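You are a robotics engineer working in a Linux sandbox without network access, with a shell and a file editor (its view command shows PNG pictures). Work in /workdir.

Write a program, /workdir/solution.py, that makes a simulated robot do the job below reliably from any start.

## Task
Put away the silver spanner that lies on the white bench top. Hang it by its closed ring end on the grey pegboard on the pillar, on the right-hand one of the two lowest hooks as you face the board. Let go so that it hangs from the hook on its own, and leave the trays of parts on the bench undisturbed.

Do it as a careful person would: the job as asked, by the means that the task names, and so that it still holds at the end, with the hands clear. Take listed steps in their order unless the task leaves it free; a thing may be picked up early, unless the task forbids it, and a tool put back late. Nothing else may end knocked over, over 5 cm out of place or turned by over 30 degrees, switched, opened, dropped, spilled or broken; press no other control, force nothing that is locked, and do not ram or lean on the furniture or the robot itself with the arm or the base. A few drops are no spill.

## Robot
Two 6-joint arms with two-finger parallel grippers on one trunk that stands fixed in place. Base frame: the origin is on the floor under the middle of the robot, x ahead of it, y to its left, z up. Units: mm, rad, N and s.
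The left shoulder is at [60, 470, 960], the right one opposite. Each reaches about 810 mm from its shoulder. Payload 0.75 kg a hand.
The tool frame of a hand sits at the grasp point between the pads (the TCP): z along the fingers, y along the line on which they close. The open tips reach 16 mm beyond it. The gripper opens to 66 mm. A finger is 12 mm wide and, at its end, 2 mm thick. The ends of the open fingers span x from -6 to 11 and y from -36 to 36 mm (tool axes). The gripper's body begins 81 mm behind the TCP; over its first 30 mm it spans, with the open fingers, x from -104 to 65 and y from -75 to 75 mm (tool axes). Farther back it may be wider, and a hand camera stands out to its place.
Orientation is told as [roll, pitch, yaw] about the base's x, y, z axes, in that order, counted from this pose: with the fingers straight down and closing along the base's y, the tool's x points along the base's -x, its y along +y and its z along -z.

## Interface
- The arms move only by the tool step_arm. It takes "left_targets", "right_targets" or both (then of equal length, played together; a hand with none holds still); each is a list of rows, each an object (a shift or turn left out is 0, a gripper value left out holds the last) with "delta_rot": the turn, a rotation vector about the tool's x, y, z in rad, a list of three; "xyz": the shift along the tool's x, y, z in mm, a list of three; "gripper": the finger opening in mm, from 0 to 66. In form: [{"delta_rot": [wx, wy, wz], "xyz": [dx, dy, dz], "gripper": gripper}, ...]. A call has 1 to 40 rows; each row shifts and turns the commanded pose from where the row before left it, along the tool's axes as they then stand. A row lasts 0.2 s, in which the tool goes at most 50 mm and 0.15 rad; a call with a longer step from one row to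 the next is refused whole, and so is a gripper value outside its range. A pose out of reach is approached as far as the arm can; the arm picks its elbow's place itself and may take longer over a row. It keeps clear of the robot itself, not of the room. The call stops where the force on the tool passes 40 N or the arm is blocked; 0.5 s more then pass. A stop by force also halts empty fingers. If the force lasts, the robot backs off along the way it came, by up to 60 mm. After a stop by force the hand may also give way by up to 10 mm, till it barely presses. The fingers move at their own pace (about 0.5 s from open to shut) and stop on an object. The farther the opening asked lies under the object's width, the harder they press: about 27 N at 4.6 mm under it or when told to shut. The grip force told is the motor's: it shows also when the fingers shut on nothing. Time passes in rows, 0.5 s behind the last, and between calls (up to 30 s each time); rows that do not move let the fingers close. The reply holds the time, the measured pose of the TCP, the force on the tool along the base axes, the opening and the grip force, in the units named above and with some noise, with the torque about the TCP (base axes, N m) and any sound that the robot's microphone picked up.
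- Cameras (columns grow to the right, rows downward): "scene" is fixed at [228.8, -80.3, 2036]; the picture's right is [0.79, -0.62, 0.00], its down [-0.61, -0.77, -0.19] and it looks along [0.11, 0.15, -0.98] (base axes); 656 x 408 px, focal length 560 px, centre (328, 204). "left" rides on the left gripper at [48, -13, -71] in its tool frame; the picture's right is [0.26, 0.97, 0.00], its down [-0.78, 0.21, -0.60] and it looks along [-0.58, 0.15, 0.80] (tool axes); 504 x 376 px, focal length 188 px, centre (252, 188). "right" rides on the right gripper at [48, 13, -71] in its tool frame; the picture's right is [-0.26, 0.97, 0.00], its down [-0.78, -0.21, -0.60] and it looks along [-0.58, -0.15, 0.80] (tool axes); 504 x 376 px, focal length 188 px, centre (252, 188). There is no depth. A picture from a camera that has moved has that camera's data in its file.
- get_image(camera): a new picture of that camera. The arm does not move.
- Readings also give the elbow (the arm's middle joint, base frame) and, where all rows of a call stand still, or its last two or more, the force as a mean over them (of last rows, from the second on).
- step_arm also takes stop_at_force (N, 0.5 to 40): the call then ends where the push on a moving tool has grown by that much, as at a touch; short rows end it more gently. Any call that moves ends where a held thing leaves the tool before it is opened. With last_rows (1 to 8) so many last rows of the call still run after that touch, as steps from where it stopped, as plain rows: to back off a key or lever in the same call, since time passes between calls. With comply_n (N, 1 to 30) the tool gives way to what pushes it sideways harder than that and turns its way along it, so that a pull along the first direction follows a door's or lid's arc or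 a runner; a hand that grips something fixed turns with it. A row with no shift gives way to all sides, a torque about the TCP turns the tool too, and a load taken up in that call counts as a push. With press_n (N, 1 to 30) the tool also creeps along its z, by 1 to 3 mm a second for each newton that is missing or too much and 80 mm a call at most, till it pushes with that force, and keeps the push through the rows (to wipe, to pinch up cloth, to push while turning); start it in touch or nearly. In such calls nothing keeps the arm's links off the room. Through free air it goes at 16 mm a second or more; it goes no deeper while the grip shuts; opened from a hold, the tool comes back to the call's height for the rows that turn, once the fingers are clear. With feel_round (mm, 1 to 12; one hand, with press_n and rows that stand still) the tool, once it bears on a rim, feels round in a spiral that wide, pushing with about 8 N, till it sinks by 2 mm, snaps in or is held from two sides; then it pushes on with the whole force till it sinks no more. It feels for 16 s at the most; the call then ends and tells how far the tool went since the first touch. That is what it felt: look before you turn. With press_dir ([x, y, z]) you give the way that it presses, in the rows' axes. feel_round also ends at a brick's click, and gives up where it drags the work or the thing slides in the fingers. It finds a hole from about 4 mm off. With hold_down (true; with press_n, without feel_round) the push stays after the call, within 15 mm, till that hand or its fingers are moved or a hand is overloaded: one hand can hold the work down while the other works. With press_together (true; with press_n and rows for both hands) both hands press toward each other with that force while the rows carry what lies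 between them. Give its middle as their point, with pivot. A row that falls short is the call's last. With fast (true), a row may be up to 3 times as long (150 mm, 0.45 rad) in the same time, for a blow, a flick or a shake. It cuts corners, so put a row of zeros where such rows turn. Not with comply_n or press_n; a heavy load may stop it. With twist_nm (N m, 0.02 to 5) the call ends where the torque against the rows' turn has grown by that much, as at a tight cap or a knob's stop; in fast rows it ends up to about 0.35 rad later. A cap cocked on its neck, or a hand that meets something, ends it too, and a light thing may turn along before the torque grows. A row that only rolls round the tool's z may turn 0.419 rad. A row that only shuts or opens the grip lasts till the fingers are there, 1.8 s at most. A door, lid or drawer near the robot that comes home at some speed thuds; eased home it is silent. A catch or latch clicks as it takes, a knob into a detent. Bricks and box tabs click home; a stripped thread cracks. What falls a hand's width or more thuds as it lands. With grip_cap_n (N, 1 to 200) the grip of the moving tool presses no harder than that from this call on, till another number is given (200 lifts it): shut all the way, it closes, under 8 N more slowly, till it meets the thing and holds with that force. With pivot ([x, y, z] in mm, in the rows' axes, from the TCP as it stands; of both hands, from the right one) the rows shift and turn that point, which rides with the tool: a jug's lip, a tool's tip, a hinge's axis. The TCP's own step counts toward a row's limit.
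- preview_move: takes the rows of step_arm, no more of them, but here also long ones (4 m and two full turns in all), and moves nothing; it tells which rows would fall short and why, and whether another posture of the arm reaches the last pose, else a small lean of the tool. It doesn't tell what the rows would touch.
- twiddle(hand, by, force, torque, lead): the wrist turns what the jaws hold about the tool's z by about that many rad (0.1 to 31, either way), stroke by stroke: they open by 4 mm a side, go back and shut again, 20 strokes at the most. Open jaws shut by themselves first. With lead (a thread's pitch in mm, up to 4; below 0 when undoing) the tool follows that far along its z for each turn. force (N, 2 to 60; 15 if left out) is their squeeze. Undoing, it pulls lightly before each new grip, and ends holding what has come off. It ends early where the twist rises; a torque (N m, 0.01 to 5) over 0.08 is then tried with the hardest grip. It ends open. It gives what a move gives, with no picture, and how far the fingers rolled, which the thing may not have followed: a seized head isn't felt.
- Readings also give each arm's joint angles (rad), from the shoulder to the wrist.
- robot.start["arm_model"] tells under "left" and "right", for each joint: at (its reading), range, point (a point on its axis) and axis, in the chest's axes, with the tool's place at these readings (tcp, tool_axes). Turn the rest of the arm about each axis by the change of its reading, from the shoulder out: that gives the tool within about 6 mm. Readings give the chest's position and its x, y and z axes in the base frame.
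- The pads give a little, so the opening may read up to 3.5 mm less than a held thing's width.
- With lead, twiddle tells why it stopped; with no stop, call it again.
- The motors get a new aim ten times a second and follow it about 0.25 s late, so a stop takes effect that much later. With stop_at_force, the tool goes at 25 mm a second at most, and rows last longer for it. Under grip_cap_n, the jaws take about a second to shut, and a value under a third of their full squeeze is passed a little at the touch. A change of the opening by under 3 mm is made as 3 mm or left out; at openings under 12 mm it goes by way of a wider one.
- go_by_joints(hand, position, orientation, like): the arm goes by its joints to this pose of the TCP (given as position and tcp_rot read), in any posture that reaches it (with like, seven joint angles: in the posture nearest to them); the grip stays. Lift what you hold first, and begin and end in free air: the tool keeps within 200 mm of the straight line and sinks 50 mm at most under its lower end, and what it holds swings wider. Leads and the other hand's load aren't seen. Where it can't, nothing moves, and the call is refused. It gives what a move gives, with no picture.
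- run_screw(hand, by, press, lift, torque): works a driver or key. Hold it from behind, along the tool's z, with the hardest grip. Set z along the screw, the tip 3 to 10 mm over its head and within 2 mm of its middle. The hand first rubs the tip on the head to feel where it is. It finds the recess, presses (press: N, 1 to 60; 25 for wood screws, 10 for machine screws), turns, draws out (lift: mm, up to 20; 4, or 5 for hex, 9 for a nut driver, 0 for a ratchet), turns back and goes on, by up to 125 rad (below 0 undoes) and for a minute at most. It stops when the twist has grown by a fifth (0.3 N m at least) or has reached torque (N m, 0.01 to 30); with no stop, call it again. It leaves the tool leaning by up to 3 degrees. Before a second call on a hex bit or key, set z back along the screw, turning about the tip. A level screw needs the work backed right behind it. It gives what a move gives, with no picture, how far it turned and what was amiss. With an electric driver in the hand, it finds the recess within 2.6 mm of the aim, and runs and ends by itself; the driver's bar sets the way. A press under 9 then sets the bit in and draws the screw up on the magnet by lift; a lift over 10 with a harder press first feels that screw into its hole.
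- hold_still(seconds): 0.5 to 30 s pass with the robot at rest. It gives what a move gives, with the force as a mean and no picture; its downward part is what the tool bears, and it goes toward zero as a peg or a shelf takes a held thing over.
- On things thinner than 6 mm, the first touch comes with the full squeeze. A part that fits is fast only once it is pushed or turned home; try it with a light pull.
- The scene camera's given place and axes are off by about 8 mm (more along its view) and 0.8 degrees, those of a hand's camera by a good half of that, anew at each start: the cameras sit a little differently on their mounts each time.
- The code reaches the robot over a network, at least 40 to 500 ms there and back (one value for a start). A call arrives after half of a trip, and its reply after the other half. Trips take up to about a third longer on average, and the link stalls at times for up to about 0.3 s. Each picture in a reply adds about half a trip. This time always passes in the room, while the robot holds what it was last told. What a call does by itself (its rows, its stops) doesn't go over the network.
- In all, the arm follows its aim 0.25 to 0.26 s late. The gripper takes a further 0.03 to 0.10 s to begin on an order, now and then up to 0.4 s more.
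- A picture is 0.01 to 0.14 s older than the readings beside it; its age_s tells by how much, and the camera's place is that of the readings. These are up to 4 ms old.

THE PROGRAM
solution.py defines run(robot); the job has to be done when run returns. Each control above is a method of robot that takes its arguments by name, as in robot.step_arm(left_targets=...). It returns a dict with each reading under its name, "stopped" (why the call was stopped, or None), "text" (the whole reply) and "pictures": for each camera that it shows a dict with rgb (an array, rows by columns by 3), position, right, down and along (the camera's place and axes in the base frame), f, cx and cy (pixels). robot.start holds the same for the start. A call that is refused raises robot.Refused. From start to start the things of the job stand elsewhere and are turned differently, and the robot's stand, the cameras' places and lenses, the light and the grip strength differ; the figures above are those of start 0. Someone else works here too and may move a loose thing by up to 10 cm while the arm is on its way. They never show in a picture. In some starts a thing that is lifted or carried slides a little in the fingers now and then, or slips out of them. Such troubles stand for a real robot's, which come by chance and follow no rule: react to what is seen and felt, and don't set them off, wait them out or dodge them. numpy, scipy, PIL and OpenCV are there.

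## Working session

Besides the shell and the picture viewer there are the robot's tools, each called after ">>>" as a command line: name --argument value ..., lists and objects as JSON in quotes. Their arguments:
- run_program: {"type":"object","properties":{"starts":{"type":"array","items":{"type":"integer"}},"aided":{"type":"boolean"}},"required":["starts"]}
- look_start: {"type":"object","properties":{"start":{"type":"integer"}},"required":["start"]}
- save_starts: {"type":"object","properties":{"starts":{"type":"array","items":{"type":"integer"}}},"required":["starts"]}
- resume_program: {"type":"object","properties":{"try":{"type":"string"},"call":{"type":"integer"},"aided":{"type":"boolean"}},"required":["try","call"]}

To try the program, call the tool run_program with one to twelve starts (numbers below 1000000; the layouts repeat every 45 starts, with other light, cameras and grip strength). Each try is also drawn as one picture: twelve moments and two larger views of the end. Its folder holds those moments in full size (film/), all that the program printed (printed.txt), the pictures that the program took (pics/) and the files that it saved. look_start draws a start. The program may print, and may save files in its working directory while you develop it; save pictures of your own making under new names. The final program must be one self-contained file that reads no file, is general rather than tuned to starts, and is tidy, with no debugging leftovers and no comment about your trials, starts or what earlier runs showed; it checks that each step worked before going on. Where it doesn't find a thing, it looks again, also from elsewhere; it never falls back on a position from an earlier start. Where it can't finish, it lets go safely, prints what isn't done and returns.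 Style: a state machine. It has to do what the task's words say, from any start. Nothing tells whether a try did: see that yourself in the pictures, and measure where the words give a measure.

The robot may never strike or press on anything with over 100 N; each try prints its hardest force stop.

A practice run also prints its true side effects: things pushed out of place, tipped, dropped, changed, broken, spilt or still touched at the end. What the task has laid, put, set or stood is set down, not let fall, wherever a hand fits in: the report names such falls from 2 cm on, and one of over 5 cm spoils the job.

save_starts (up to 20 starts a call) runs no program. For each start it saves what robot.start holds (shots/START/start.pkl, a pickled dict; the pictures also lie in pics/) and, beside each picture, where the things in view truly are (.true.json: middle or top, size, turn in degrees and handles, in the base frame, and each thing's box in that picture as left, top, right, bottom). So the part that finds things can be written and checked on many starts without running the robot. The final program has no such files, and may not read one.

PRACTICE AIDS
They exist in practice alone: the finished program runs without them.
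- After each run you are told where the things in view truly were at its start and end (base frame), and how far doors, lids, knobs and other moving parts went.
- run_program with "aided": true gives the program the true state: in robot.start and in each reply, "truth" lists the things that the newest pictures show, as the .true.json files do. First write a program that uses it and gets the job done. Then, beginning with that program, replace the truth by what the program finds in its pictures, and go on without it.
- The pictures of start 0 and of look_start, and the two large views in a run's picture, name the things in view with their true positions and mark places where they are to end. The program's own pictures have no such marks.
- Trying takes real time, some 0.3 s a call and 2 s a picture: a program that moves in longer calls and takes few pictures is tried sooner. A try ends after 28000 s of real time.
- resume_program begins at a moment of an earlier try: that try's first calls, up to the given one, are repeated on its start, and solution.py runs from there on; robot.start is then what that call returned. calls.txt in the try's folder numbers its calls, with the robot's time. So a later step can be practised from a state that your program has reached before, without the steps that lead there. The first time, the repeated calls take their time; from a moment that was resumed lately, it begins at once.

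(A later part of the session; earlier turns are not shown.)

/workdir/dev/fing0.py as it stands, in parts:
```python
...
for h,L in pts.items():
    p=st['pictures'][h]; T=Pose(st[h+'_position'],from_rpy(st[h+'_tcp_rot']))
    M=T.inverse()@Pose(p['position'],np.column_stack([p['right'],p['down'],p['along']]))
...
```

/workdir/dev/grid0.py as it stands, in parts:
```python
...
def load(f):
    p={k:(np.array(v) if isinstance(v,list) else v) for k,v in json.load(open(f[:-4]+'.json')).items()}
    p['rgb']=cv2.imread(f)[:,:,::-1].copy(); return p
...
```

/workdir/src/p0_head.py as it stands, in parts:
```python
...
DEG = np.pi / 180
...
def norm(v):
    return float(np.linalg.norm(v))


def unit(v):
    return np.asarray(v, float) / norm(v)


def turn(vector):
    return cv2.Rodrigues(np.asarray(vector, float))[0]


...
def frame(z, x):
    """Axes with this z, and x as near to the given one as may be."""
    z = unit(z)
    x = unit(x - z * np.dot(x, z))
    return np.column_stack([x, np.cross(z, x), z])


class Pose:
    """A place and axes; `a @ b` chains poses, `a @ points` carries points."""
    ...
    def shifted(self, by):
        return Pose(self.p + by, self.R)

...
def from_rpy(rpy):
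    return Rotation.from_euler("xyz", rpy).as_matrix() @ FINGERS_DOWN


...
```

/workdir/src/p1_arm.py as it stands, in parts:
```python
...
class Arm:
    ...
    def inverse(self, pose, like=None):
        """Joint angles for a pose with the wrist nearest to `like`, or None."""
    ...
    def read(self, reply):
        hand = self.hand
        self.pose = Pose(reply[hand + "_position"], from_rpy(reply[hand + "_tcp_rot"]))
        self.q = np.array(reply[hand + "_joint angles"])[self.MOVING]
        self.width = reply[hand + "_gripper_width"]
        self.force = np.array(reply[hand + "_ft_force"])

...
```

```bash
cd /workdir; cat > src/p2_vision.py <<'E'
# ---------------------------------------------------------------- pictures and outlines

class View:
    """A picture with the pose of its camera (axes: right, down, along)."""

    def __init__(self, picture, camera=None):
        self.rgb = picture["rgb"]
        self.f, self.centre = picture["f"], np.array([picture["cx"], picture["cy"]])
        axes = np.column_stack([picture["right"], picture["down"], picture["along"]])
        self.camera = camera or Pose(picture["position"], Rotation.from_matrix(axes).as_matrix())
        self.fields = {}

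    def pixels(self, points, camera=None):
        camera = camera or self.camera
        local = (points - camera.p) @ camera.R
        return self.centre + self.f * local[..., :2] / np.maximum(local[..., 2:], 1.0)

    def rays(self, pixels):
        local = (pixels - self.centre) / self.f
        return np.column_stack([local, np.ones(len(local))]) @ self.camera.R.T

    def shows(self, points, margin=3):
        at = self.pixels(points)
        return np.all((at > margin) & (at < 2 * self.centre - margin), axis=-1)

    def flattened(self, plane, u, v):
        """The picture as it lies on a plane, sampled at these x and y of the plane."""
        points = plane @ np.stack([*np.meshgrid(u, v), np.zeros((len(v), len(u)))], axis=-1)
        at = (self.pixels(points) - 0.5).astype(np.float32)
        image = cv2.remap(self.rgb, at[..., 0], at[..., 1], cv2.INTER_CUBIC, borderMode=cv2.BORDER_REPLICATE)
        return image, self.shows(points)

    def match(self, outline, blur, camera=None):
        """For each piece of an outline, how well the picture has an edge along it (-1 to 1)."""
        if blur not in self.fields:
            self.fields[blur] = edge_field(self.rgb, blur)
        a, b = self.pixels(outline[0], camera), self.pixels(outline[1], camera)
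        at = ((a + b) / 2 - 0.5).T[::-1]
        c, s = (ndimage.map_coordinates(part, at, order=1) for part in self.fields[blur])
        twice = 2 * np.arctan2(b[:, 1] - a[:, 1], b[:, 0] - a[:, 0])
        return -(c * np.cos(twice) + s * np.sin(twice))


def edge_field(rgb, blur):
    """Direction of the edges, as cosine and sine of twice the gradient's angle.

    Scaled by the contrast round about, since chrome may be lighter or darker than its background.
    """
    image = cv2.GaussianBlur(np.sqrt(rgb.astype(np.float32) + 10), (0, 0), 0.6)
    gx, gy = cv2.Scharr(image, -1, 1, 0) / 32, cv2.Scharr(image, -1, 0, 1) / 32
    xx, yy, xy = (cv2.GaussianBlur((a * b).mean(axis=2), (0, 0), blur) for a, b in ((gx, gx), (gy, gy), (gx, gy)))
    scale = 0.5 * (xx + yy) + 0.5 * cv2.GaussianBlur(xx + yy, (0, 0), 2.5 * blur + 1) + 0.004
    return 0.75 * (xx - yy) / scale, 1.5 * xy / scale


def pieces(*lines, step=2.0):
    """Cut polylines into short pieces: an array of their starts and one of their ends."""
    starts, ends = [], []
    for line in map(np.array, lines):
        way = np.r_[0, np.cumsum(np.linalg.norm(np.diff(line, axis=0), axis=1))]
        even = np.linspace(0, way[-1], max(2, round(way[-1] / step) + 1))
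        points = np.column_stack([np.interp(even, way, part) for part in line.T])
        starts.append(points[:-1])
        ends.append(points[1:])
    return np.array([np.vstack(starts), np.vstack(ends)])


def arc(x, radius, begin=0, end=360, z=0.0):
    angle = np.linspace(begin, end, 37) * DEG
    return np.column_stack([x + radius * np.cos(angle), radius * np.sin(angle), np.full(37, z)])


def climb(score, start, steps):
    """The nearest maximum of a score, and its value."""
    simplex = np.vstack([start, start + np.diag(steps)])
    best = minimize(lambda x: -score(x), start, method="Nelder-Mead",
                    options={"initial_simplex": simplex, "xatol": 0.03, "fatol": 1e-4, "maxfev": 90 * len(start)})
    return best.x, -best.fun


# The ends of the open fingers as the hand's camera sees them, in the tool frame.
FINGER_EDGES = np.concatenate([
    pieces(np.array([[-9.0, 33, -18], [-4.7, 33, 16], [4.7, 33.4, 16], [7.6, 47, -7]]) * [1, side, 1], step=1.5)
    for side in (1, -1)], axis=1)


def mount_shift(views, mount):
    """How far a hand's camera sits from its given mount, by where it sees the open fingers."""
    def score(shift, blur):
        camera = mount.shifted(shift)
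        return np.mean([view.match(FINGER_EDGES, blur, camera).mean() for view in views])

    guess = max(map(np.array, itertools.product(range(-12, 13, 2), range(-12, 13, 2), (-6.0, 0.0, 6.0))),
                key=lambda shift: score(shift, 2.0))
    for blur in (2.0, 0.8):
        guess, value = climb(lambda shift: score(shift, blur), guess, np.full(3, blur))
    return guess, value


# ---------------------------------------------------------------- the spanner

# Its frame: origin in the middle, x from the ring to the open end, z out of the lettered face.
RING_X, RING_OUTSIDE, RING_BORE, RING_HALF_HEIGHT = -76.0, 10.8, 7.0, 4.0
SHAFT = np.array([[-66, 6.4, 0], [-50, 5.9, 0], [-25, 5.8, 0], [5, 6.1, 0], [35, 6.9, 0], [58, 8.6, 0]])
JAW = Pose([72, 0, 0], turn(Z * 15 * DEG))
SPANNER_SHAFT = pieces(SHAFT, SHAFT * [1, -1, 1], step=3.0)
SPANNER_RING = pieces(arc(RING_X, RING_OUTSIDE), arc(RING_X, RING_BORE))
SPANNER_HEAD = pieces(JAW @ arc(0, 14.6, 30, 330),
                      JAW @ np.array([[13, 6.6, 0], [-1, 6.6, 0], [-5, 3.5, 0], [-6, 0, 0],
                                      [-5, -3.5, 0], [-1, -6.6, 0], [13, -6.6, 0]]))
SPANNER_PARTS = (SPANNER_SHAFT, SPANNER_RING, SPANNER_HEAD)
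SPANNER = np.concatenate(SPANNER_PARTS, axis=1)
PART_OF = np.repeat(np.arange(3), [part.shape[1] for part in SPANNER_PARTS])


def spanner_score(views, pose, blur=0.8):
    """How well shaft, ring and open end each show at a pose."""
    outline = pose @ SPANNER
    total = sum(view.match(outline, blur) for view in views) / len(views)
    return np.bincount(PART_OF, total) / np.bincount(PART_OF)


def spanner_guesses(view, plane, span, grain, headings, count):
    """The poses in a plane, within `span` of its origin, that look most like the spanner."""
    axis = np.arange(-span - 90, span + 90, grain)
    image, shown = view.flattened(plane, axis, axis)
    field = [part * shown for part in edge_field(image, 1.0)]
    half = int(92 / grain) + 1
    best, best_heading = np.full(shown.shape, -1.0), np.zeros(shown.shape)
    for heading in headings:
        a, b = (Pose([0, 0, 0], turn(Z * heading)) @ SPANNER)[..., :2]
        column, row = np.round((a + b) / 2 / grain + half).astype(int).T
        twice = 2 * np.arctan2(*(b - a).T[::-1])
        score = np.zeros(shown.shape)
        for part, weight in zip(field, (np.cos(twice), np.sin(twice))):
            kernel = np.zeros((2 * half + 1, 2 * half + 1), np.float32)
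            np.add.at(kernel, (row, column), -weight / len(weight))
            score += cv2.filter2D(part, -1, kernel, borderType=cv2.BORDER_CONSTANT)
        best_heading[score > best] = heading
        best = np.maximum(best, score)
    peaks = (best == ndimage.maximum_filter(best, int(16 / grain))) & (np.abs(axis) <= span) & (np.abs(axis) <= span)[:, None]
    rows, columns = np.nonzero(peaks)
    return [plane @ Pose([axis[columns[i]], axis[rows[i]], 0], turn(Z * best_heading[rows[i], columns[i]]))
            for i in np.argsort(-best[rows, columns])[:count]]


def fit_spanner(views, guess, plane, depth=10.0, tilt=3 * DEG):
    """Refine a pose; it may leave the plane by about `depth` and `tilt`. Gives pose and part scores."""
    along = unit(guess.p - views[0].camera.p)
    height = (guess.p - plane.p) @ plane.R[:, 2]
    slope = along @ plane.R[:, 2]

    def pose(x):
        return Pose(guess.p + guess.R[:, :2] @ x[:2] + along * x[2], guess.R @ turn(np.r_[0, x[3:]] / 80))

    def score(x, blur):
        stray = ((height + slope * x[2]) / depth) ** 2 + (x[3] / 80 / tilt) ** 2
        return spanner_score(views, pose(x), blur).mean() - 0.006 * stray

    x = np.zeros(5)
    for blur in (1.6, 0.8):
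        x, _ = climb(lambda x: score(x, blur), x, blur * np.array([2, 1, 4, 2, 1]))
    return pose(x), spanner_score(views, pose(x))


def find_spanner(view, plane, span, grain, both_ways=True, headings=np.arange(0, 360, 3) * DEG, count=4, **leeway):
    """Fits of the spanner in a plane, the best first."""
    fits = []
    for guess in spanner_guesses(view, plane, span, grain, headings, count):
        for flip in (0, np.pi)[:1 + both_ways]:
            fits.append(fit_spanner([view], guess @ Pose([0, 0, 0], turn(Z * flip)), plane, **leeway))
    return sorted(fits, key=lambda fit: -fit[1].sum())


E
cat > dev/lib.py <<'E'
import pickle,json,glob,time,sys
for _f in sorted(glob.glob('/workdir/src/p[0-3]*.py')): exec(open(_f).read())
np.set_printoptions(suppress=True,precision=2,linewidth=200)
def start(s): return pickle.load(open(f'/workdir/shots/{s}/start.pkl','rb'))
def truth(s): return json.load(open(f'/workdir/shots/{s}/pics/000_scene.true.json'))['things']
def log(run): return pickle.load(open(f'/workdir/runs/{run}/log.pkl','rb'))
def draw(view,outlines,centre=None,size=None,zoom=3,camera=None,g=.7,text=''):
    im=(255*(view.rgb[:,:,::-1]/255.)**g).astype(np.uint8)
    if centre is None: centre=view.centre; size=2*view.centre
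    size=np.broadcast_to(size,2)
    o=np.array(centre)-size/2
    M=np.array([[zoom,0,-zoom*(o[0]-.5)-.5],[0,zoom,-zoom*(o[1]-.5)-.5]])
    im=cv2.warpAffine(im,M,tuple((size*zoom).astype(int)),flags=cv2.INTER_CUBIC)
    for k,ol in enumerate(outlines):
        pts=(ol[0]+ol[1])/2 if ol.ndim==3 else ol
        for q in (view.pixels(pts,camera)-o)*zoom:
            if np.abs(q).max()<5000: cv2.circle(im,(int(q[0]),int(q[1])),1 if zoom>1.5 else 0,[(0,0,255),(0,255,255),(255,128,0)][k%3],-1)
    cv2.putText(im,text,(3,14),0,.45,(255,0,255),1)
    return im
def sheet(ims,cols,out='/workdir/v/m.png'):
    H=max(i.shape[0] for i in ims);W=max(i.shape[1] for i in ims)
    ims=[np.pad(i,((0,H-i.shape[0]),(0,W-i.shape[1]),(0,0))) for i in ims]
    while len(ims)%cols: ims.append(np.zeros((H,W,3),np.uint8))
    cv2.imwrite(out,np.vstack([np.hstack(ims[i:i+cols]) for i in range(0,len(ims),cols)]))
E
cat > dev/t_mount.py <<'E'
exec(open('dev/lib.py').read())
ims=[]
for h in('right','left'):
    out=[]
    for s in range(30):
        st=start(s); v=View(st['pictures'][h]); M=Pose(st[h+'_position'],from_rpy(st[h+'_tcp_rot'])).inverse()@v.camera
        t=time.time(); sh,val=mount_shift([v],M); out.append(np.r_[sh,val])
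        if s<4: ims.append(draw(v,[FINGER_EDGES],(252,180),(230,130),3,M.shifted(sh),g=.5))
    out=np.array(out); print(h,'mean',out.mean(0),'sd',out.std(0),'min',out.min(0),'max',out.max(0),time.time()-t)
sheet(ims,2)
E
python3 dev/t_mount.py
```

```text
right mean [-4.67 -0.64 -2.22  0.82] sd [3.82 3.07 3.78 0.07] min [-12.27  -4.99  -8.72   0.67] max [1.5  6.42 6.25 1.01] 0.06174111366271973
left mean [-4.04  0.57 -2.29  0.82] sd [3.52 2.68 4.04 0.04] min [-13.8   -3.41 -11.22   0.74] max [0.66 8.41 8.89 0.91] 0.05870532989501953
```

View /workdir/v/m.png

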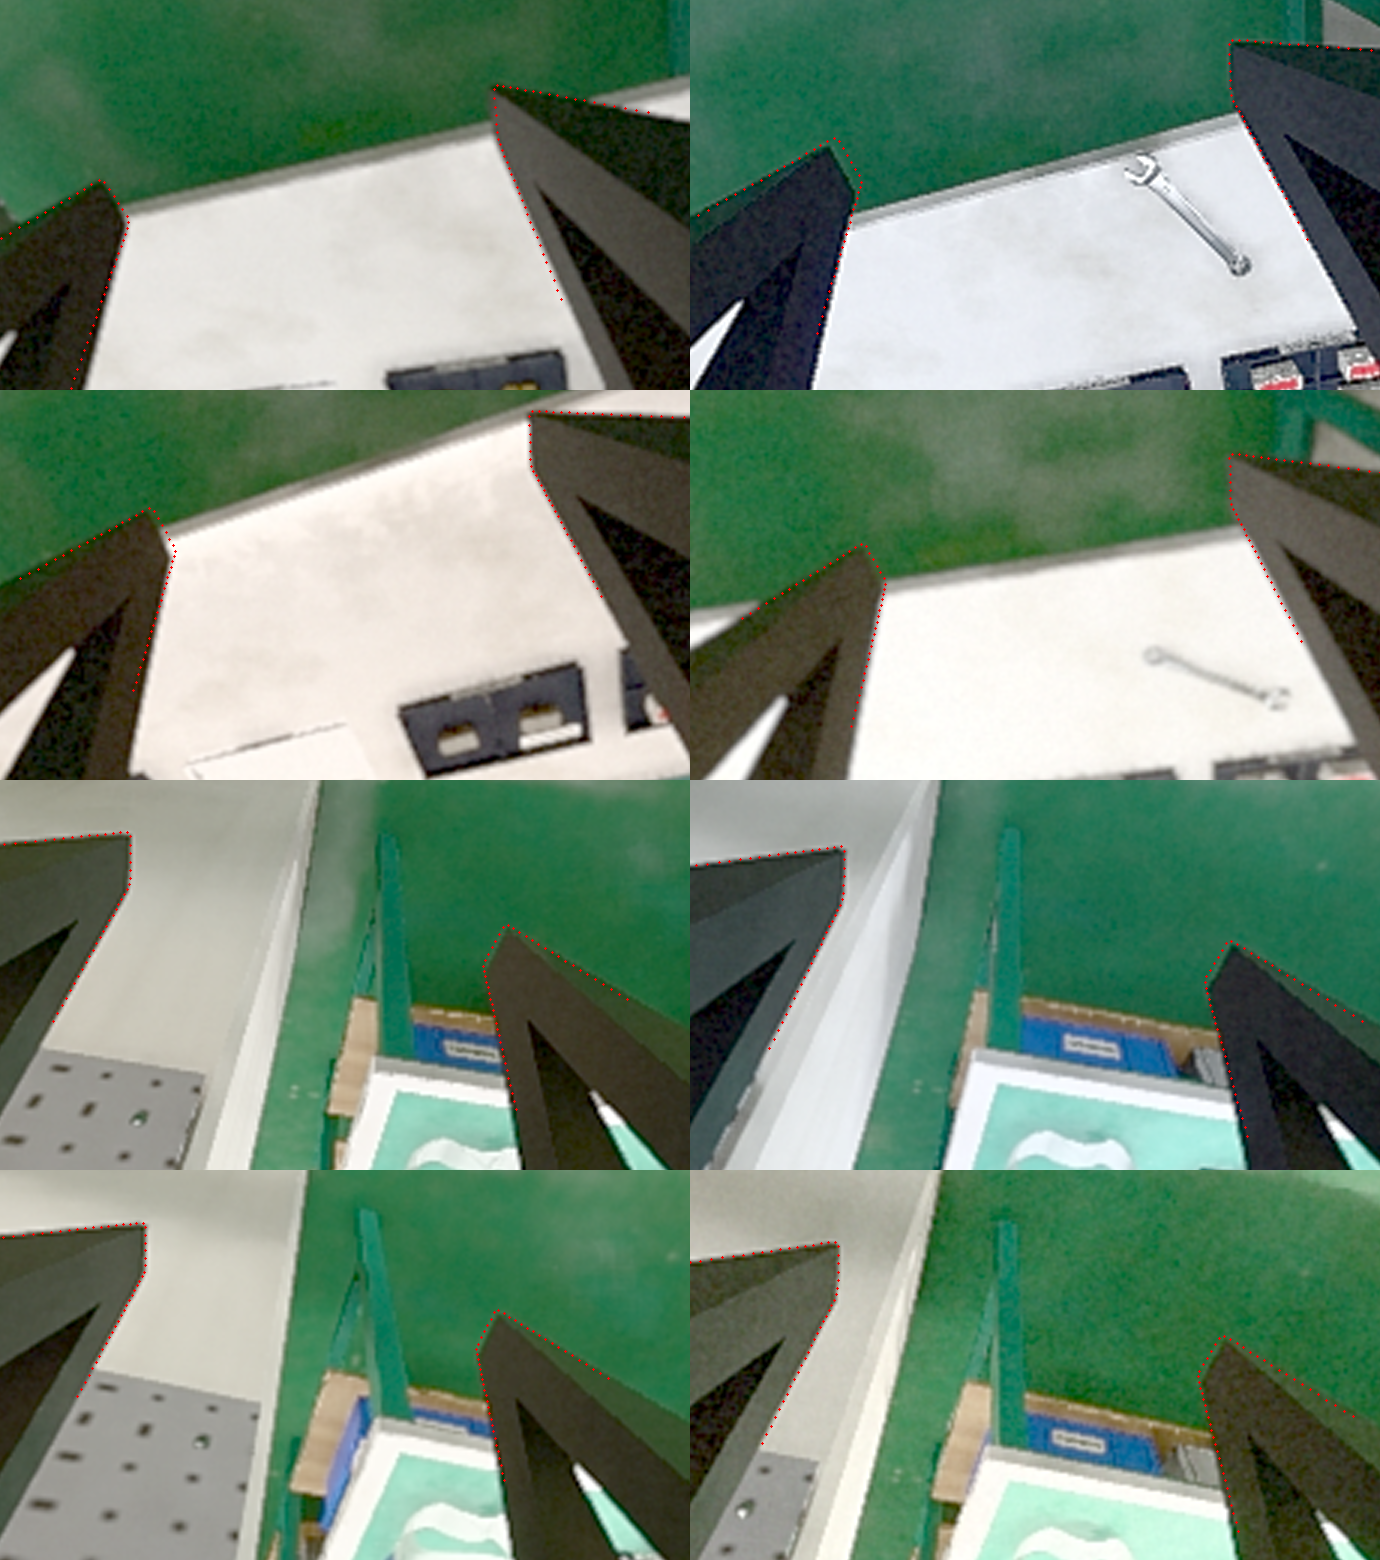

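```bash
cd /workdir; cat > dev/t_mount2.py <<'E'
exec(open('dev/lib.py').read())
V=[]
for h in('right','left'):
    for s in range(30):
        st=start(s); v=View(st['pictures'][h]); M=Pose(st[h+'_position'],from_rpy(st[h+'_tcp_rot'])).inverse()@v.camera
        g=cv2.GaussianBlur(np.sqrt(v.rgb.astype(np.float32)+10).mean(2),(0,0),.7)
        V.append((v,M,mount_shift([v],M)[0]+[4.4,0,2.2],g))
def model(m):
    return np.concatenate([np.array([np.concatenate([np.linspace(a,b,n+1)[k:n+k] for a,b,n in zip(P,P[1:],(16,5,14))]) for k in(0,1)]) for P in [np.array([[m[0],m[1],-18],[m[2],33,m[7]],[m[3],33.3,m[7]],[m[4],m[5],-7]])*[1,sd,1] for sd in(1,-1)]],axis=1)
m=np.array([-4.6,33,-.3,9.1,12,47,0,18.2]); S=np.array([x[2] for x in V])
for it in range(5):
    E=model(m); obs=[]
    for (v,M,_,g),sh in zip(V,S):
        a,b=v.pixels(E[0],M.shifted(sh)),v.pixels(E[1],M.shifted(sh)); t=(b-a)/np.linalg.norm(b-a,axis=1)[:,None]; n=t[:,::-1]*[1,-1]; c=(a+b)/2
        k=np.arange(-4,4.01,.25); pr=ndimage.map_coordinates(g,(c[:,None]+k[None,:,None]*n[:,None]-.5).T[::-1],order=1).T
        d=np.abs(np.gradient(ndimage.gaussian_filter1d(pr,2,axis=1),axis=1)); obs.append((c+k[d.argmax(1)][:,None]*n,n))
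    def res(m,i,sh):
        E=model(m); v,M=V[i][:2]; return ((v.pixels(E.mean(0),M.shifted(sh))-obs[i][0])*obs[i][1]).sum(1)
    def inner(m): return np.array([least_squares(lambda sh:res(m,i,sh),S[i],loss='soft_l1',f_scale=.5).x for i in range(len(V))])
    S=inner(m); mean=S.mean(0); S-=mean*[1,0,1]; m[[0,2,3,4]]-=mean[0]; m[7]-=mean[2]
    m=least_squares(lambda m:np.r_[np.concatenate([res(m,i,S[i]) for i in range(len(V))]),m[6]],m,loss='soft_l1',f_scale=.5).x
    print(m,mean,S.std(0),np.median(np.abs(np.concatenate([res(m,i,S[i]) for i in range(len(V))]))))
pickle.dump(S,open('dev/mounts.pkl','wb'))
E
python3 dev/t_mount2.py
cat > dev/t_sp.py <<'E'
exec(open('dev/lib.py').read())
for s in range(30):
    st=start(s); tr=truth(s)[0]; v=View(st['pictures']['scene']); t=time.time()
    F=find_spanner(v,Pose([600,-280,804]),260,2.0,count=4,depth=25)
    out=[]
    for P,sc in F[:3]:
        yaw=np.arctan2(P.R[1,0],P.R[0,0])/DEG
        out.append(f"{(P.p-tr['centre']).round()} {(yaw-tr['yaw']+180)%360-180:.0f} {sc}")
    print(s,' | '.join(out),round(time.time()-t,1))
E
python3 dev/t_sp.py
```

```text
[-7.65 33.85 -0.34  9.26 12.81 47.44  0.   16.75] [ 0.19  0.07 -1.27] [3.68 2.93 3.98] 0.49145902024868193
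[-9.34 34.61 -0.36  9.39 13.41 46.09  0.   16.56] [ 0.01  0.01 -0.27] [3.7  2.94 3.95] 0.3492251598805109
[-10.34  35.12  -0.36   9.41  13.75  45.28   0.    16.53] [-0.01 -0.01 -0.07] [3.71 2.94 3.94] 0.28966012616397707
[-10.95  35.44  -0.35   9.39  13.79  45.2    0.    16.57] [ 0.   -0.02 -0.05] [3.71 2.95 3.96] 0.25767231967301174
[-11.36  35.65  -0.35   9.37  13.79  45.26   0.    16.61] [ 0.01 -0.02 -0.04] [3.72 2.95 3.97] 0.2503738262043493
0 [  7.  -2. -18.] 1 [0.59 0.61 0.41] | [-88. -49.  -1.] -84 [0.3  0.6  0.21] | [  6.  -1. -24.] -178 [0.51 0.32 0.22] 1.3
1 [-14.  11.  12.] 1 [0.66 0.57 0.44] | [-14.  12.  14.] -179 [0.57 0.42 0.3 ] | [169. 373.  17.] -28 [0.73 0.23 0.25] 1.4
2 [ 6. 17.  9.] 2 [0.58 0.21 0.37] | [193.   7.   2.] 178 [0.64 0.27 0.16] | [ -82. -343.   -2.] 9 [0.73 0.1  0.18] 1.4
3 [-7. 20. -7.] -0 [0.64 0.57 0.36] | [-13.  19.   1.] -180 [0.6  0.34 0.3 ] | [-164.  295.   -0.] -149 [0.76 0.22 0.1 ] 1.3
4 [ 8.  5. 19.] -2 [0.74 0.51 0.31] | [-80. -51.   3.] -63 [0.92 0.06 0.14] | [-76. -54.  -9.] 116 [0.92 0.04 0.14] 1.3
5 [-24.  -6.   4.] 1 [0.65 0.6  0.28] | [183. -18. -16.] -176 [0.75 0.25 0.29] | [178. -51.  -7.] 4 [0.75 0.31 0.24] 1.3
6 [-26. 289.   6.] -130 [0.82 0.26 0.18] | [223. 251.   0.] 38 [0.65 0.3  0.3 ] | [  2. 301.  19.] 48 [0.77 0.22 0.17] 1.4
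7 [219. 252.  13.] 28 [0.63 0.24 0.32] | [188. 252.  13.] -151 [0.66 0.2  0.31] | [188. 252.  13.] -151 [0.66 0.2  0.31] 1.4
8 [16. 10. 39.] 0 [0.65 0.46 0.23] | [-106.  284.   -6.] -27 [0.53 0.37 0.29] | [-68. 272.   6.] -57 [0.56 0.38 0.25] 1.3
9 [  6. -13.   3.] 0 [0.67 0.49 0.46] | [  6. -11.   8.] 180 [0.65 0.4  0.14] | [-13. 357.  -6.] 122 [0.56 0.27 0.34] 1.4
10 [106. -90. -10.] 164 [0.77 0.07 0.21] | [112. -69.  -4.] 154 [0.62 0.16 0.26] | [ 105. -281.   -6.] -17 [0.78 0.08 0.16] 1.3
11 [-63. -93.  -1.] -91 [0.85 0.61 0.16] | [ 11. -16.   3.] -1 [0.66 0.63 0.29] | [-57.  58. -15.] 88 [0.81 0.63 0.12] 1.4
12 [-4. -5. 30.] 1 [0.64 0.26 0.35] | [-174.  240.   -3.] 107 [0.59 0.25 0.19] | [-174.  240.   -3.] 107 [0.59 0.25 0.19] 1.4
13 [-13.   7.  23.] 1 [0.62 0.45 0.14] | [101. 223.   2.] 88 [0.6  0.27 0.31] | [-12.   2.   2.] -176 [0.66 0.25 0.21] 1.4
14 [-5. 12. 21.] -2 [0.49 0.65 0.44] | [111. 125.   1.] -133 [0.62 0.3  0.42] | [ 32. 125.   4.] -132 [0.63 0.32 0.36] 1.3
15 [-17.  -4.  11.] 1 [0.65 0.57 0.21] | [ 253. -307.   -7.] -165 [0.75 0.29 0.26] | [249. -97.  -5.] 16 [0.74 0.29 0.26] 1.4
16 [3. 9. 7.] 1 [0.68 0.32 0.3 ] | [ 3.  7. 12.] 179 [0.67 0.32 0.2 ] | [ 144. -149.   -1.] 21 [0.63 0.25 0.19] 1.3
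17 [229.  72.   4.] 120 [0.78 0.23 0.29] | [ 238. -175.  -20.] 121 [0.76 0.27 0.2 ] | [110. 314.  -3.] 30 [0.67 0.25 0.25] 1.4
18 [-143.   44.   -5.] 120 [0.51 0.29 0.2 ] | [-143.  -27.   -8.] 119 [0.52 0.13 0.27] | [-144. -200.   -6.] 119 [0.51 0.12 0.25] 1.3
19 [-119. -259.  -10.] 12 [0.94 0.09 0.15] | [-119. -261.  -13.] -169 [0.92 0.07 0.16] | [-120. -213.  -10.] -169 [0.92 0.06 0.17] 1.3
20 [-125.  173.   -6.] 128 [0.58 0.29 0.2 ] | [147.  13.   0.] -45 [0.76 0.14 0.14] | [229. 214.   2.] -149 [0.71 0.12 0.19] 1.3
21 [12. 25.  5.] 1 [0.68 0.48 0.27] | [13. 22.  2.] -179 [0.66 0.31 0.17] | [-18. 110. -10.] -179 [0.55 0.11 0.28] 1.3
22 [-17.  -2.  12.] 0 [0.72 0.54 0.37] | [-42. 288.   7.] 47 [0.89 0.26 0.22] | [-44. 287.  12.] -132 [0.94 0.13 0.26] 1.4
23 [-6.  4. 18.] 0 [0.75 0.49 0.17] | [-95.  -4. -13.] 131 [0.9  0.09 0.16] | [-98.  74.  -9.] 131 [0.93 0.06 0.16] 1.4
24 [-162.  178.    4.] -77 [0.58 0.29 0.15] | [108.  29.  11.] -76 [0.61 0.2  0.18] | [ 115. -239.  -14.] 112 [0.67 0.1  0.14] 1.4
25 [ 76. 320.  -6.] -137 [0.82 0.11 0.27] | [225. 312. -12.] -142 [0.85 0.1  0.24] | [ 69. 320.   5.] 42 [0.8  0.24 0.14] 1.3
26 [-22. -12.  12.] 1 [0.59 0.54 0.31] | [-26. 229.  -1.] 84 [0.81 0.25 0.16] | [-30. 228.   9.] -95 [0.86 0.11 0.25] 1.3
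27 [-14. -14.   9.] 1 [0.58 0.54 0.28] | [99. 57. 10.] -165 [0.62 0.33 0.15] | [-13. -14.  -4.] -176 [0.58 0.29 0.22] 1.3
28 [ 60.  34. -10.] -1 [0.74 0.14 0.14] | [118. 195.  -7.] -122 [0.63 0.22 0.15] | [57. 35. -2.] 179 [0.73 0.06 0.19] 1.3
29 [2. 7. 3.] 0 [0.77 0.57 0.32] | [-190.    9.  -11.] 20 [0.93 0.1  0.26] | [-191.   -5.  -11.] -159 [0.96 0.12 0.16] 1.2
```

```bash
cd /workdir; ls . src dev runs; cat src/p0_head.py src/p1_arm.py
```

```text
.:
dev
pics
runs
shots
solution.py
src
start0
tools_a.py
tools_b.py
tools_c.py
v

dev:
an1.py
an2.py
base.py
devlog.py
ex1.py
ex2.py
ex3.py
fing0.py
grid0.pkl
grid0.py
hook0.py
hook1.py
hookviews.pkl
lib.py
mont.py
mounts.pkl
reach.py
sp0.py
t_mount.py
t_mount2.py
t_sp.py

runs:
002_start1
004_start0
005_start1
006_start28
007_start28
008_start0
008_start11
008_start16
008_start19
008_start2
008_start8

src:
p0_head.py
p1_arm.py
p2_vision.py
"""Hang the spanner from the bench on the lower right hook of the pegboard.

The right hand picks the spanner up and passes it to the left hand, which holds it so that its
camera looks through the ring. The board's holes tell that camera where the hook is.
Units: mm, rad, N. Rotation matrices hold a frame's axes as columns.
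"""
import itertools
import warnings

import cv2
import numpy as np
from scipy import ndimage
from scipy.optimize import least_squares, minimize
from scipy.spatial import cKDTree
from scipy.spatial.transform import Rotation

X, Y, Z = np.eye(3)
DEG = np.pi / 180


# ---------------------------------------------------------------- geometry

def norm(v):
    return float(np.linalg.norm(v))


def unit(v):
    return np.asarray(v, float) / norm(v)


def turn(vector):
    return cv2.Rodrigues(np.asarray(vector, float))[0]


def turn_vector(R):
    return Rotation.from_matrix(R).as_rotvec()


def frame(z, x):
    """Axes with this z, and x as near to the given one as may be."""
    z = unit(z)
    x = unit(x - z * np.dot(x, z))
    return np.column_stack([x, np.cross(z, x), z])


class Pose:
    """A place and axes; `a @ b` chains poses, `a @ points` carries points."""

    def __init__(self, p, R=np.eye(3)):
        self.p, self.R = np.array(p, float), np.array(R, float)

    def __matmul__(self, other):
        if isinstance(other, Pose):
            return Pose(self.p + self.R @ other.p, self.R @ other.R)
        return self.p + np.asarray(other, float) @ self.R.T

    def inverse(self):
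        return Pose(-self.R.T @ self.p, self.R.T)

    def shifted(self, by):
        return Pose(self.p + by, self.R)

    def toward(self, other, share):
        w = turn_vector(self.R.T @ other.R)
        return Pose(self.p + share * (other.p - self.p), self.R @ turn(share * w))

    def angle_to(self, other):
        return norm(turn_vector(self.R.T @ other.R))


FINGERS_DOWN = np.diag([-1.0, 1.0, -1.0])


def from_rpy(rpy):
    return Rotation.from_euler("xyz", rpy).as_matrix() @ FINGERS_DOWN


def to_rpy(R):
    with warnings.catch_warnings():
        warnings.simplefilter("ignore")
        return Rotation.from_matrix(R @ FINGERS_DOWN).as_euler("xyz")


# ---------------------------------------------------------------- arms

class Trouble(Exception):
    """A step did not work out."""


class Arm:
    """One arm: its kinematics, and moves that allow for the friction in its joints.

    A joint comes to rest a little off its command, by an amount that depends on the way it last
    turned. Both amounts are learned from the readings and taken off the following commands.
    """
    MOVING = [0, 1, 3, 4, 5, 6]

    def __init__(self, robot, hand):
        self.robot, self.hand = robot, hand
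        model = robot.start["arm_model"][hand]
        point, at = np.array(model["point"]), model["at"]
        self.side = np.sign(model["axis"][0][2])
        self.shoulder = point[1] + robot.start["chest position"]
        self.upper = turn(-Y * at[1]) @ turn(-Z * self.side * at[0]) @ (point[3] - point[1]) * [1, 0, 1]
        self.fore = norm(point[5] - point[3])
        self.reach = norm(model["tcp"] - point[5])
        self.low, self.high = np.array(model["range"])[self.MOVING].T
        self.lag_up = np.array([-4, 0, -3, 0, -5, -5]) / 1000
        self.lag_down = np.array([4, 36, 15, 8, 5, 5]) / 1000
        self.read(robot.start)
        self.command = self.pose
        self.aim = self.q

    def forward(self, q):
        R = turn(Z * self.side * q[0]) @ turn(Y * q[1])
        p = self.shoulder + R @ self.upper
        R = R @ turn(Y * q[2])
        p = p + R[:, 2] * self.fore
        R = R @ turn(Z * self.side * q[3]) @ turn(Y * q[4]) @ turn(Z * self.side * q[5])
        return Pose(p + R[:, 2] * self.reach, R)

    def inverse(self, pose, like=None):
        """Joint angles for a pose with the wrist nearest to `like`, or None."""
        like = self.q if like is None else like
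        w = pose.p - pose.R[:, 2] * self.reach - self.shoulder
        span, upper = norm(w), norm(self.upper)
        bend = (span ** 2 - upper ** 2 - self.fore ** 2) / (2 * upper * self.fore)
        if abs(bend) >= 1:
            return None
        bend, crank = np.arccos(bend), np.arctan2(self.upper[0], self.upper[2])
        swing = np.arctan2(w[1], w[0])
        lift = (np.arctan2(norm(w[:2]), w[2]) - crank
                - np.arctan2(self.fore * np.sin(bend), upper + self.fore * np.cos(bend)))
        W = (turn(Z * swing) @ turn(Y * (lift + bend + crank))).T @ pose.R
        found = []
        for s in (1, -1):
            q = np.array([self.side * swing, lift, bend + crank,
                          self.side * np.arctan2(s * W[1, 2], s * W[0, 2]),
                          s * np.arccos(np.clip(W[2, 2], -1, 1)),
                          self.side * np.arctan2(s * W[2, 1], -s * W[2, 0])])
            if self.room(q) > 0.04:
                found.append(q)
        return min(found, key=lambda q: norm(q - like), default=None)

    def room(self, q):
        """How far the nearest joint is from its limit."""
        return float(np.minimum(q - self.low, self.high - q).min())

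    def read(self, reply):
        hand = self.hand
        self.pose = Pose(reply[hand + "_position"], from_rpy(reply[hand + "_tcp_rot"]))
        self.q = np.array(reply[hand + "_joint angles"])[self.MOVING]
        self.width = reply[hand + "_gripper_width"]
        self.force = np.array(reply[hand + "_ft_force"])

    def send(self, rows):
        for first in range(0, len(rows), 40):
            try:
                reply = self.robot.step_arm(**{self.hand + "_targets": rows[first:first + 40]})
            except self.robot.Refused as why:
                raise Trouble(f"a move of the {self.hand} arm was refused: {why}")
            self.read(reply)
            if reply["stopped"]:
                self.command, self.aim = self.pose, self.q
                raise Trouble(f"the {self.hand} arm stopped: {reply['stopped']}")

    def follow(self, path, learn=True):
        """Run through a list of joint angles, one to a row."""
        rows, last, lag = [], self.q, self.q - self.aim
        way = np.zeros(6)
        for q, ahead in zip(path, path[1:] + path[-1:]):
            moves = np.abs(ahead - last) > 0.0015
            way = np.where(moves, np.sign(ahead - last), way)
            lag = np.where(moves, np.where(way > 0, self.lag_up, self.lag_down), lag)
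            last = np.where(moves, q, last)
            self.aim = np.clip(q - lag, self.low + 0.01, self.high - 0.01)
            goal, begin = self.forward(self.aim), self.command
            parts = int(max(norm(goal.p - begin.p) / 48, begin.angle_to(goal) / 0.145)) + 1
            for part in range(1, parts + 1):
                reached = begin.toward(goal, part / parts)
                step = self.command.inverse() @ reached
                rows.append({"xyz": step.p.tolist(), "delta_rot": turn_vector(step.R).tolist()})
                self.command = reached
        before = self.q
        self.send(rows + [{}])
        if learn:
            miss = np.clip(self.q - path[-1], -0.03, 0.03) * (way != 0)
            moved = np.abs(self.q - before) > 0.02
            self.lag_up += miss * np.where(way > 0, 1, 0.3 * moved)
            self.lag_down += miss * np.where(way < 0, 1, 0.3 * moved)
            self.lag_up = np.minimum(self.lag_up, self.lag_down)

    @staticmethod
    def eased(rows):
        """Shares of the way for a move that begins and ends gently."""
        rows = int(np.ceil(rows * 1.5)) + 1
        return (1 - np.cos(np.pi * np.arange(1, rows + 1) / rows)) / 2

    def swing(self, goal, speed=35):
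        """Go to these joint angles, turning all joints together."""
        way = [self.forward(self.q + (goal - self.q) * s) for s in np.linspace(0, 1, 9)]
        length = sum(max(norm(b.p - a.p), 300 * a.angle_to(b)) for a, b in zip(way, way[1:]))
        length = max(length, 200 * np.abs(goal - self.q).max())
        self.follow([self.q + (goal - self.q) * s for s in self.eased(length / speed)])

    def solve(self, poses):
        path = [self.q]
        for pose in poses:
            q = self.inverse(pose, path[-1])
            if q is None or np.abs(q - path[-1]).max() > 0.7:
                raise Trouble(f"the {self.hand} arm cannot go straight to {pose.p.round()}")
            path.append(q)
        return path[1:]

    def move(self, goal, speed=25, within=None, learn=True):
        """Go straight to a pose; with `within`, correct until the reading is that near to it."""
        for _ in range(4):
            length = max(norm(goal.p - self.pose.p), 300 * self.pose.angle_to(goal))
            self.follow(self.solve([self.pose.toward(goal, s) for s in self.eased(length / speed)]), learn)
            if within is None or norm(goal.p - self.pose.p) < within:
                break

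    def grip(self, width):
        self.send([{"gripper": float(width)}, {}, {}])
```

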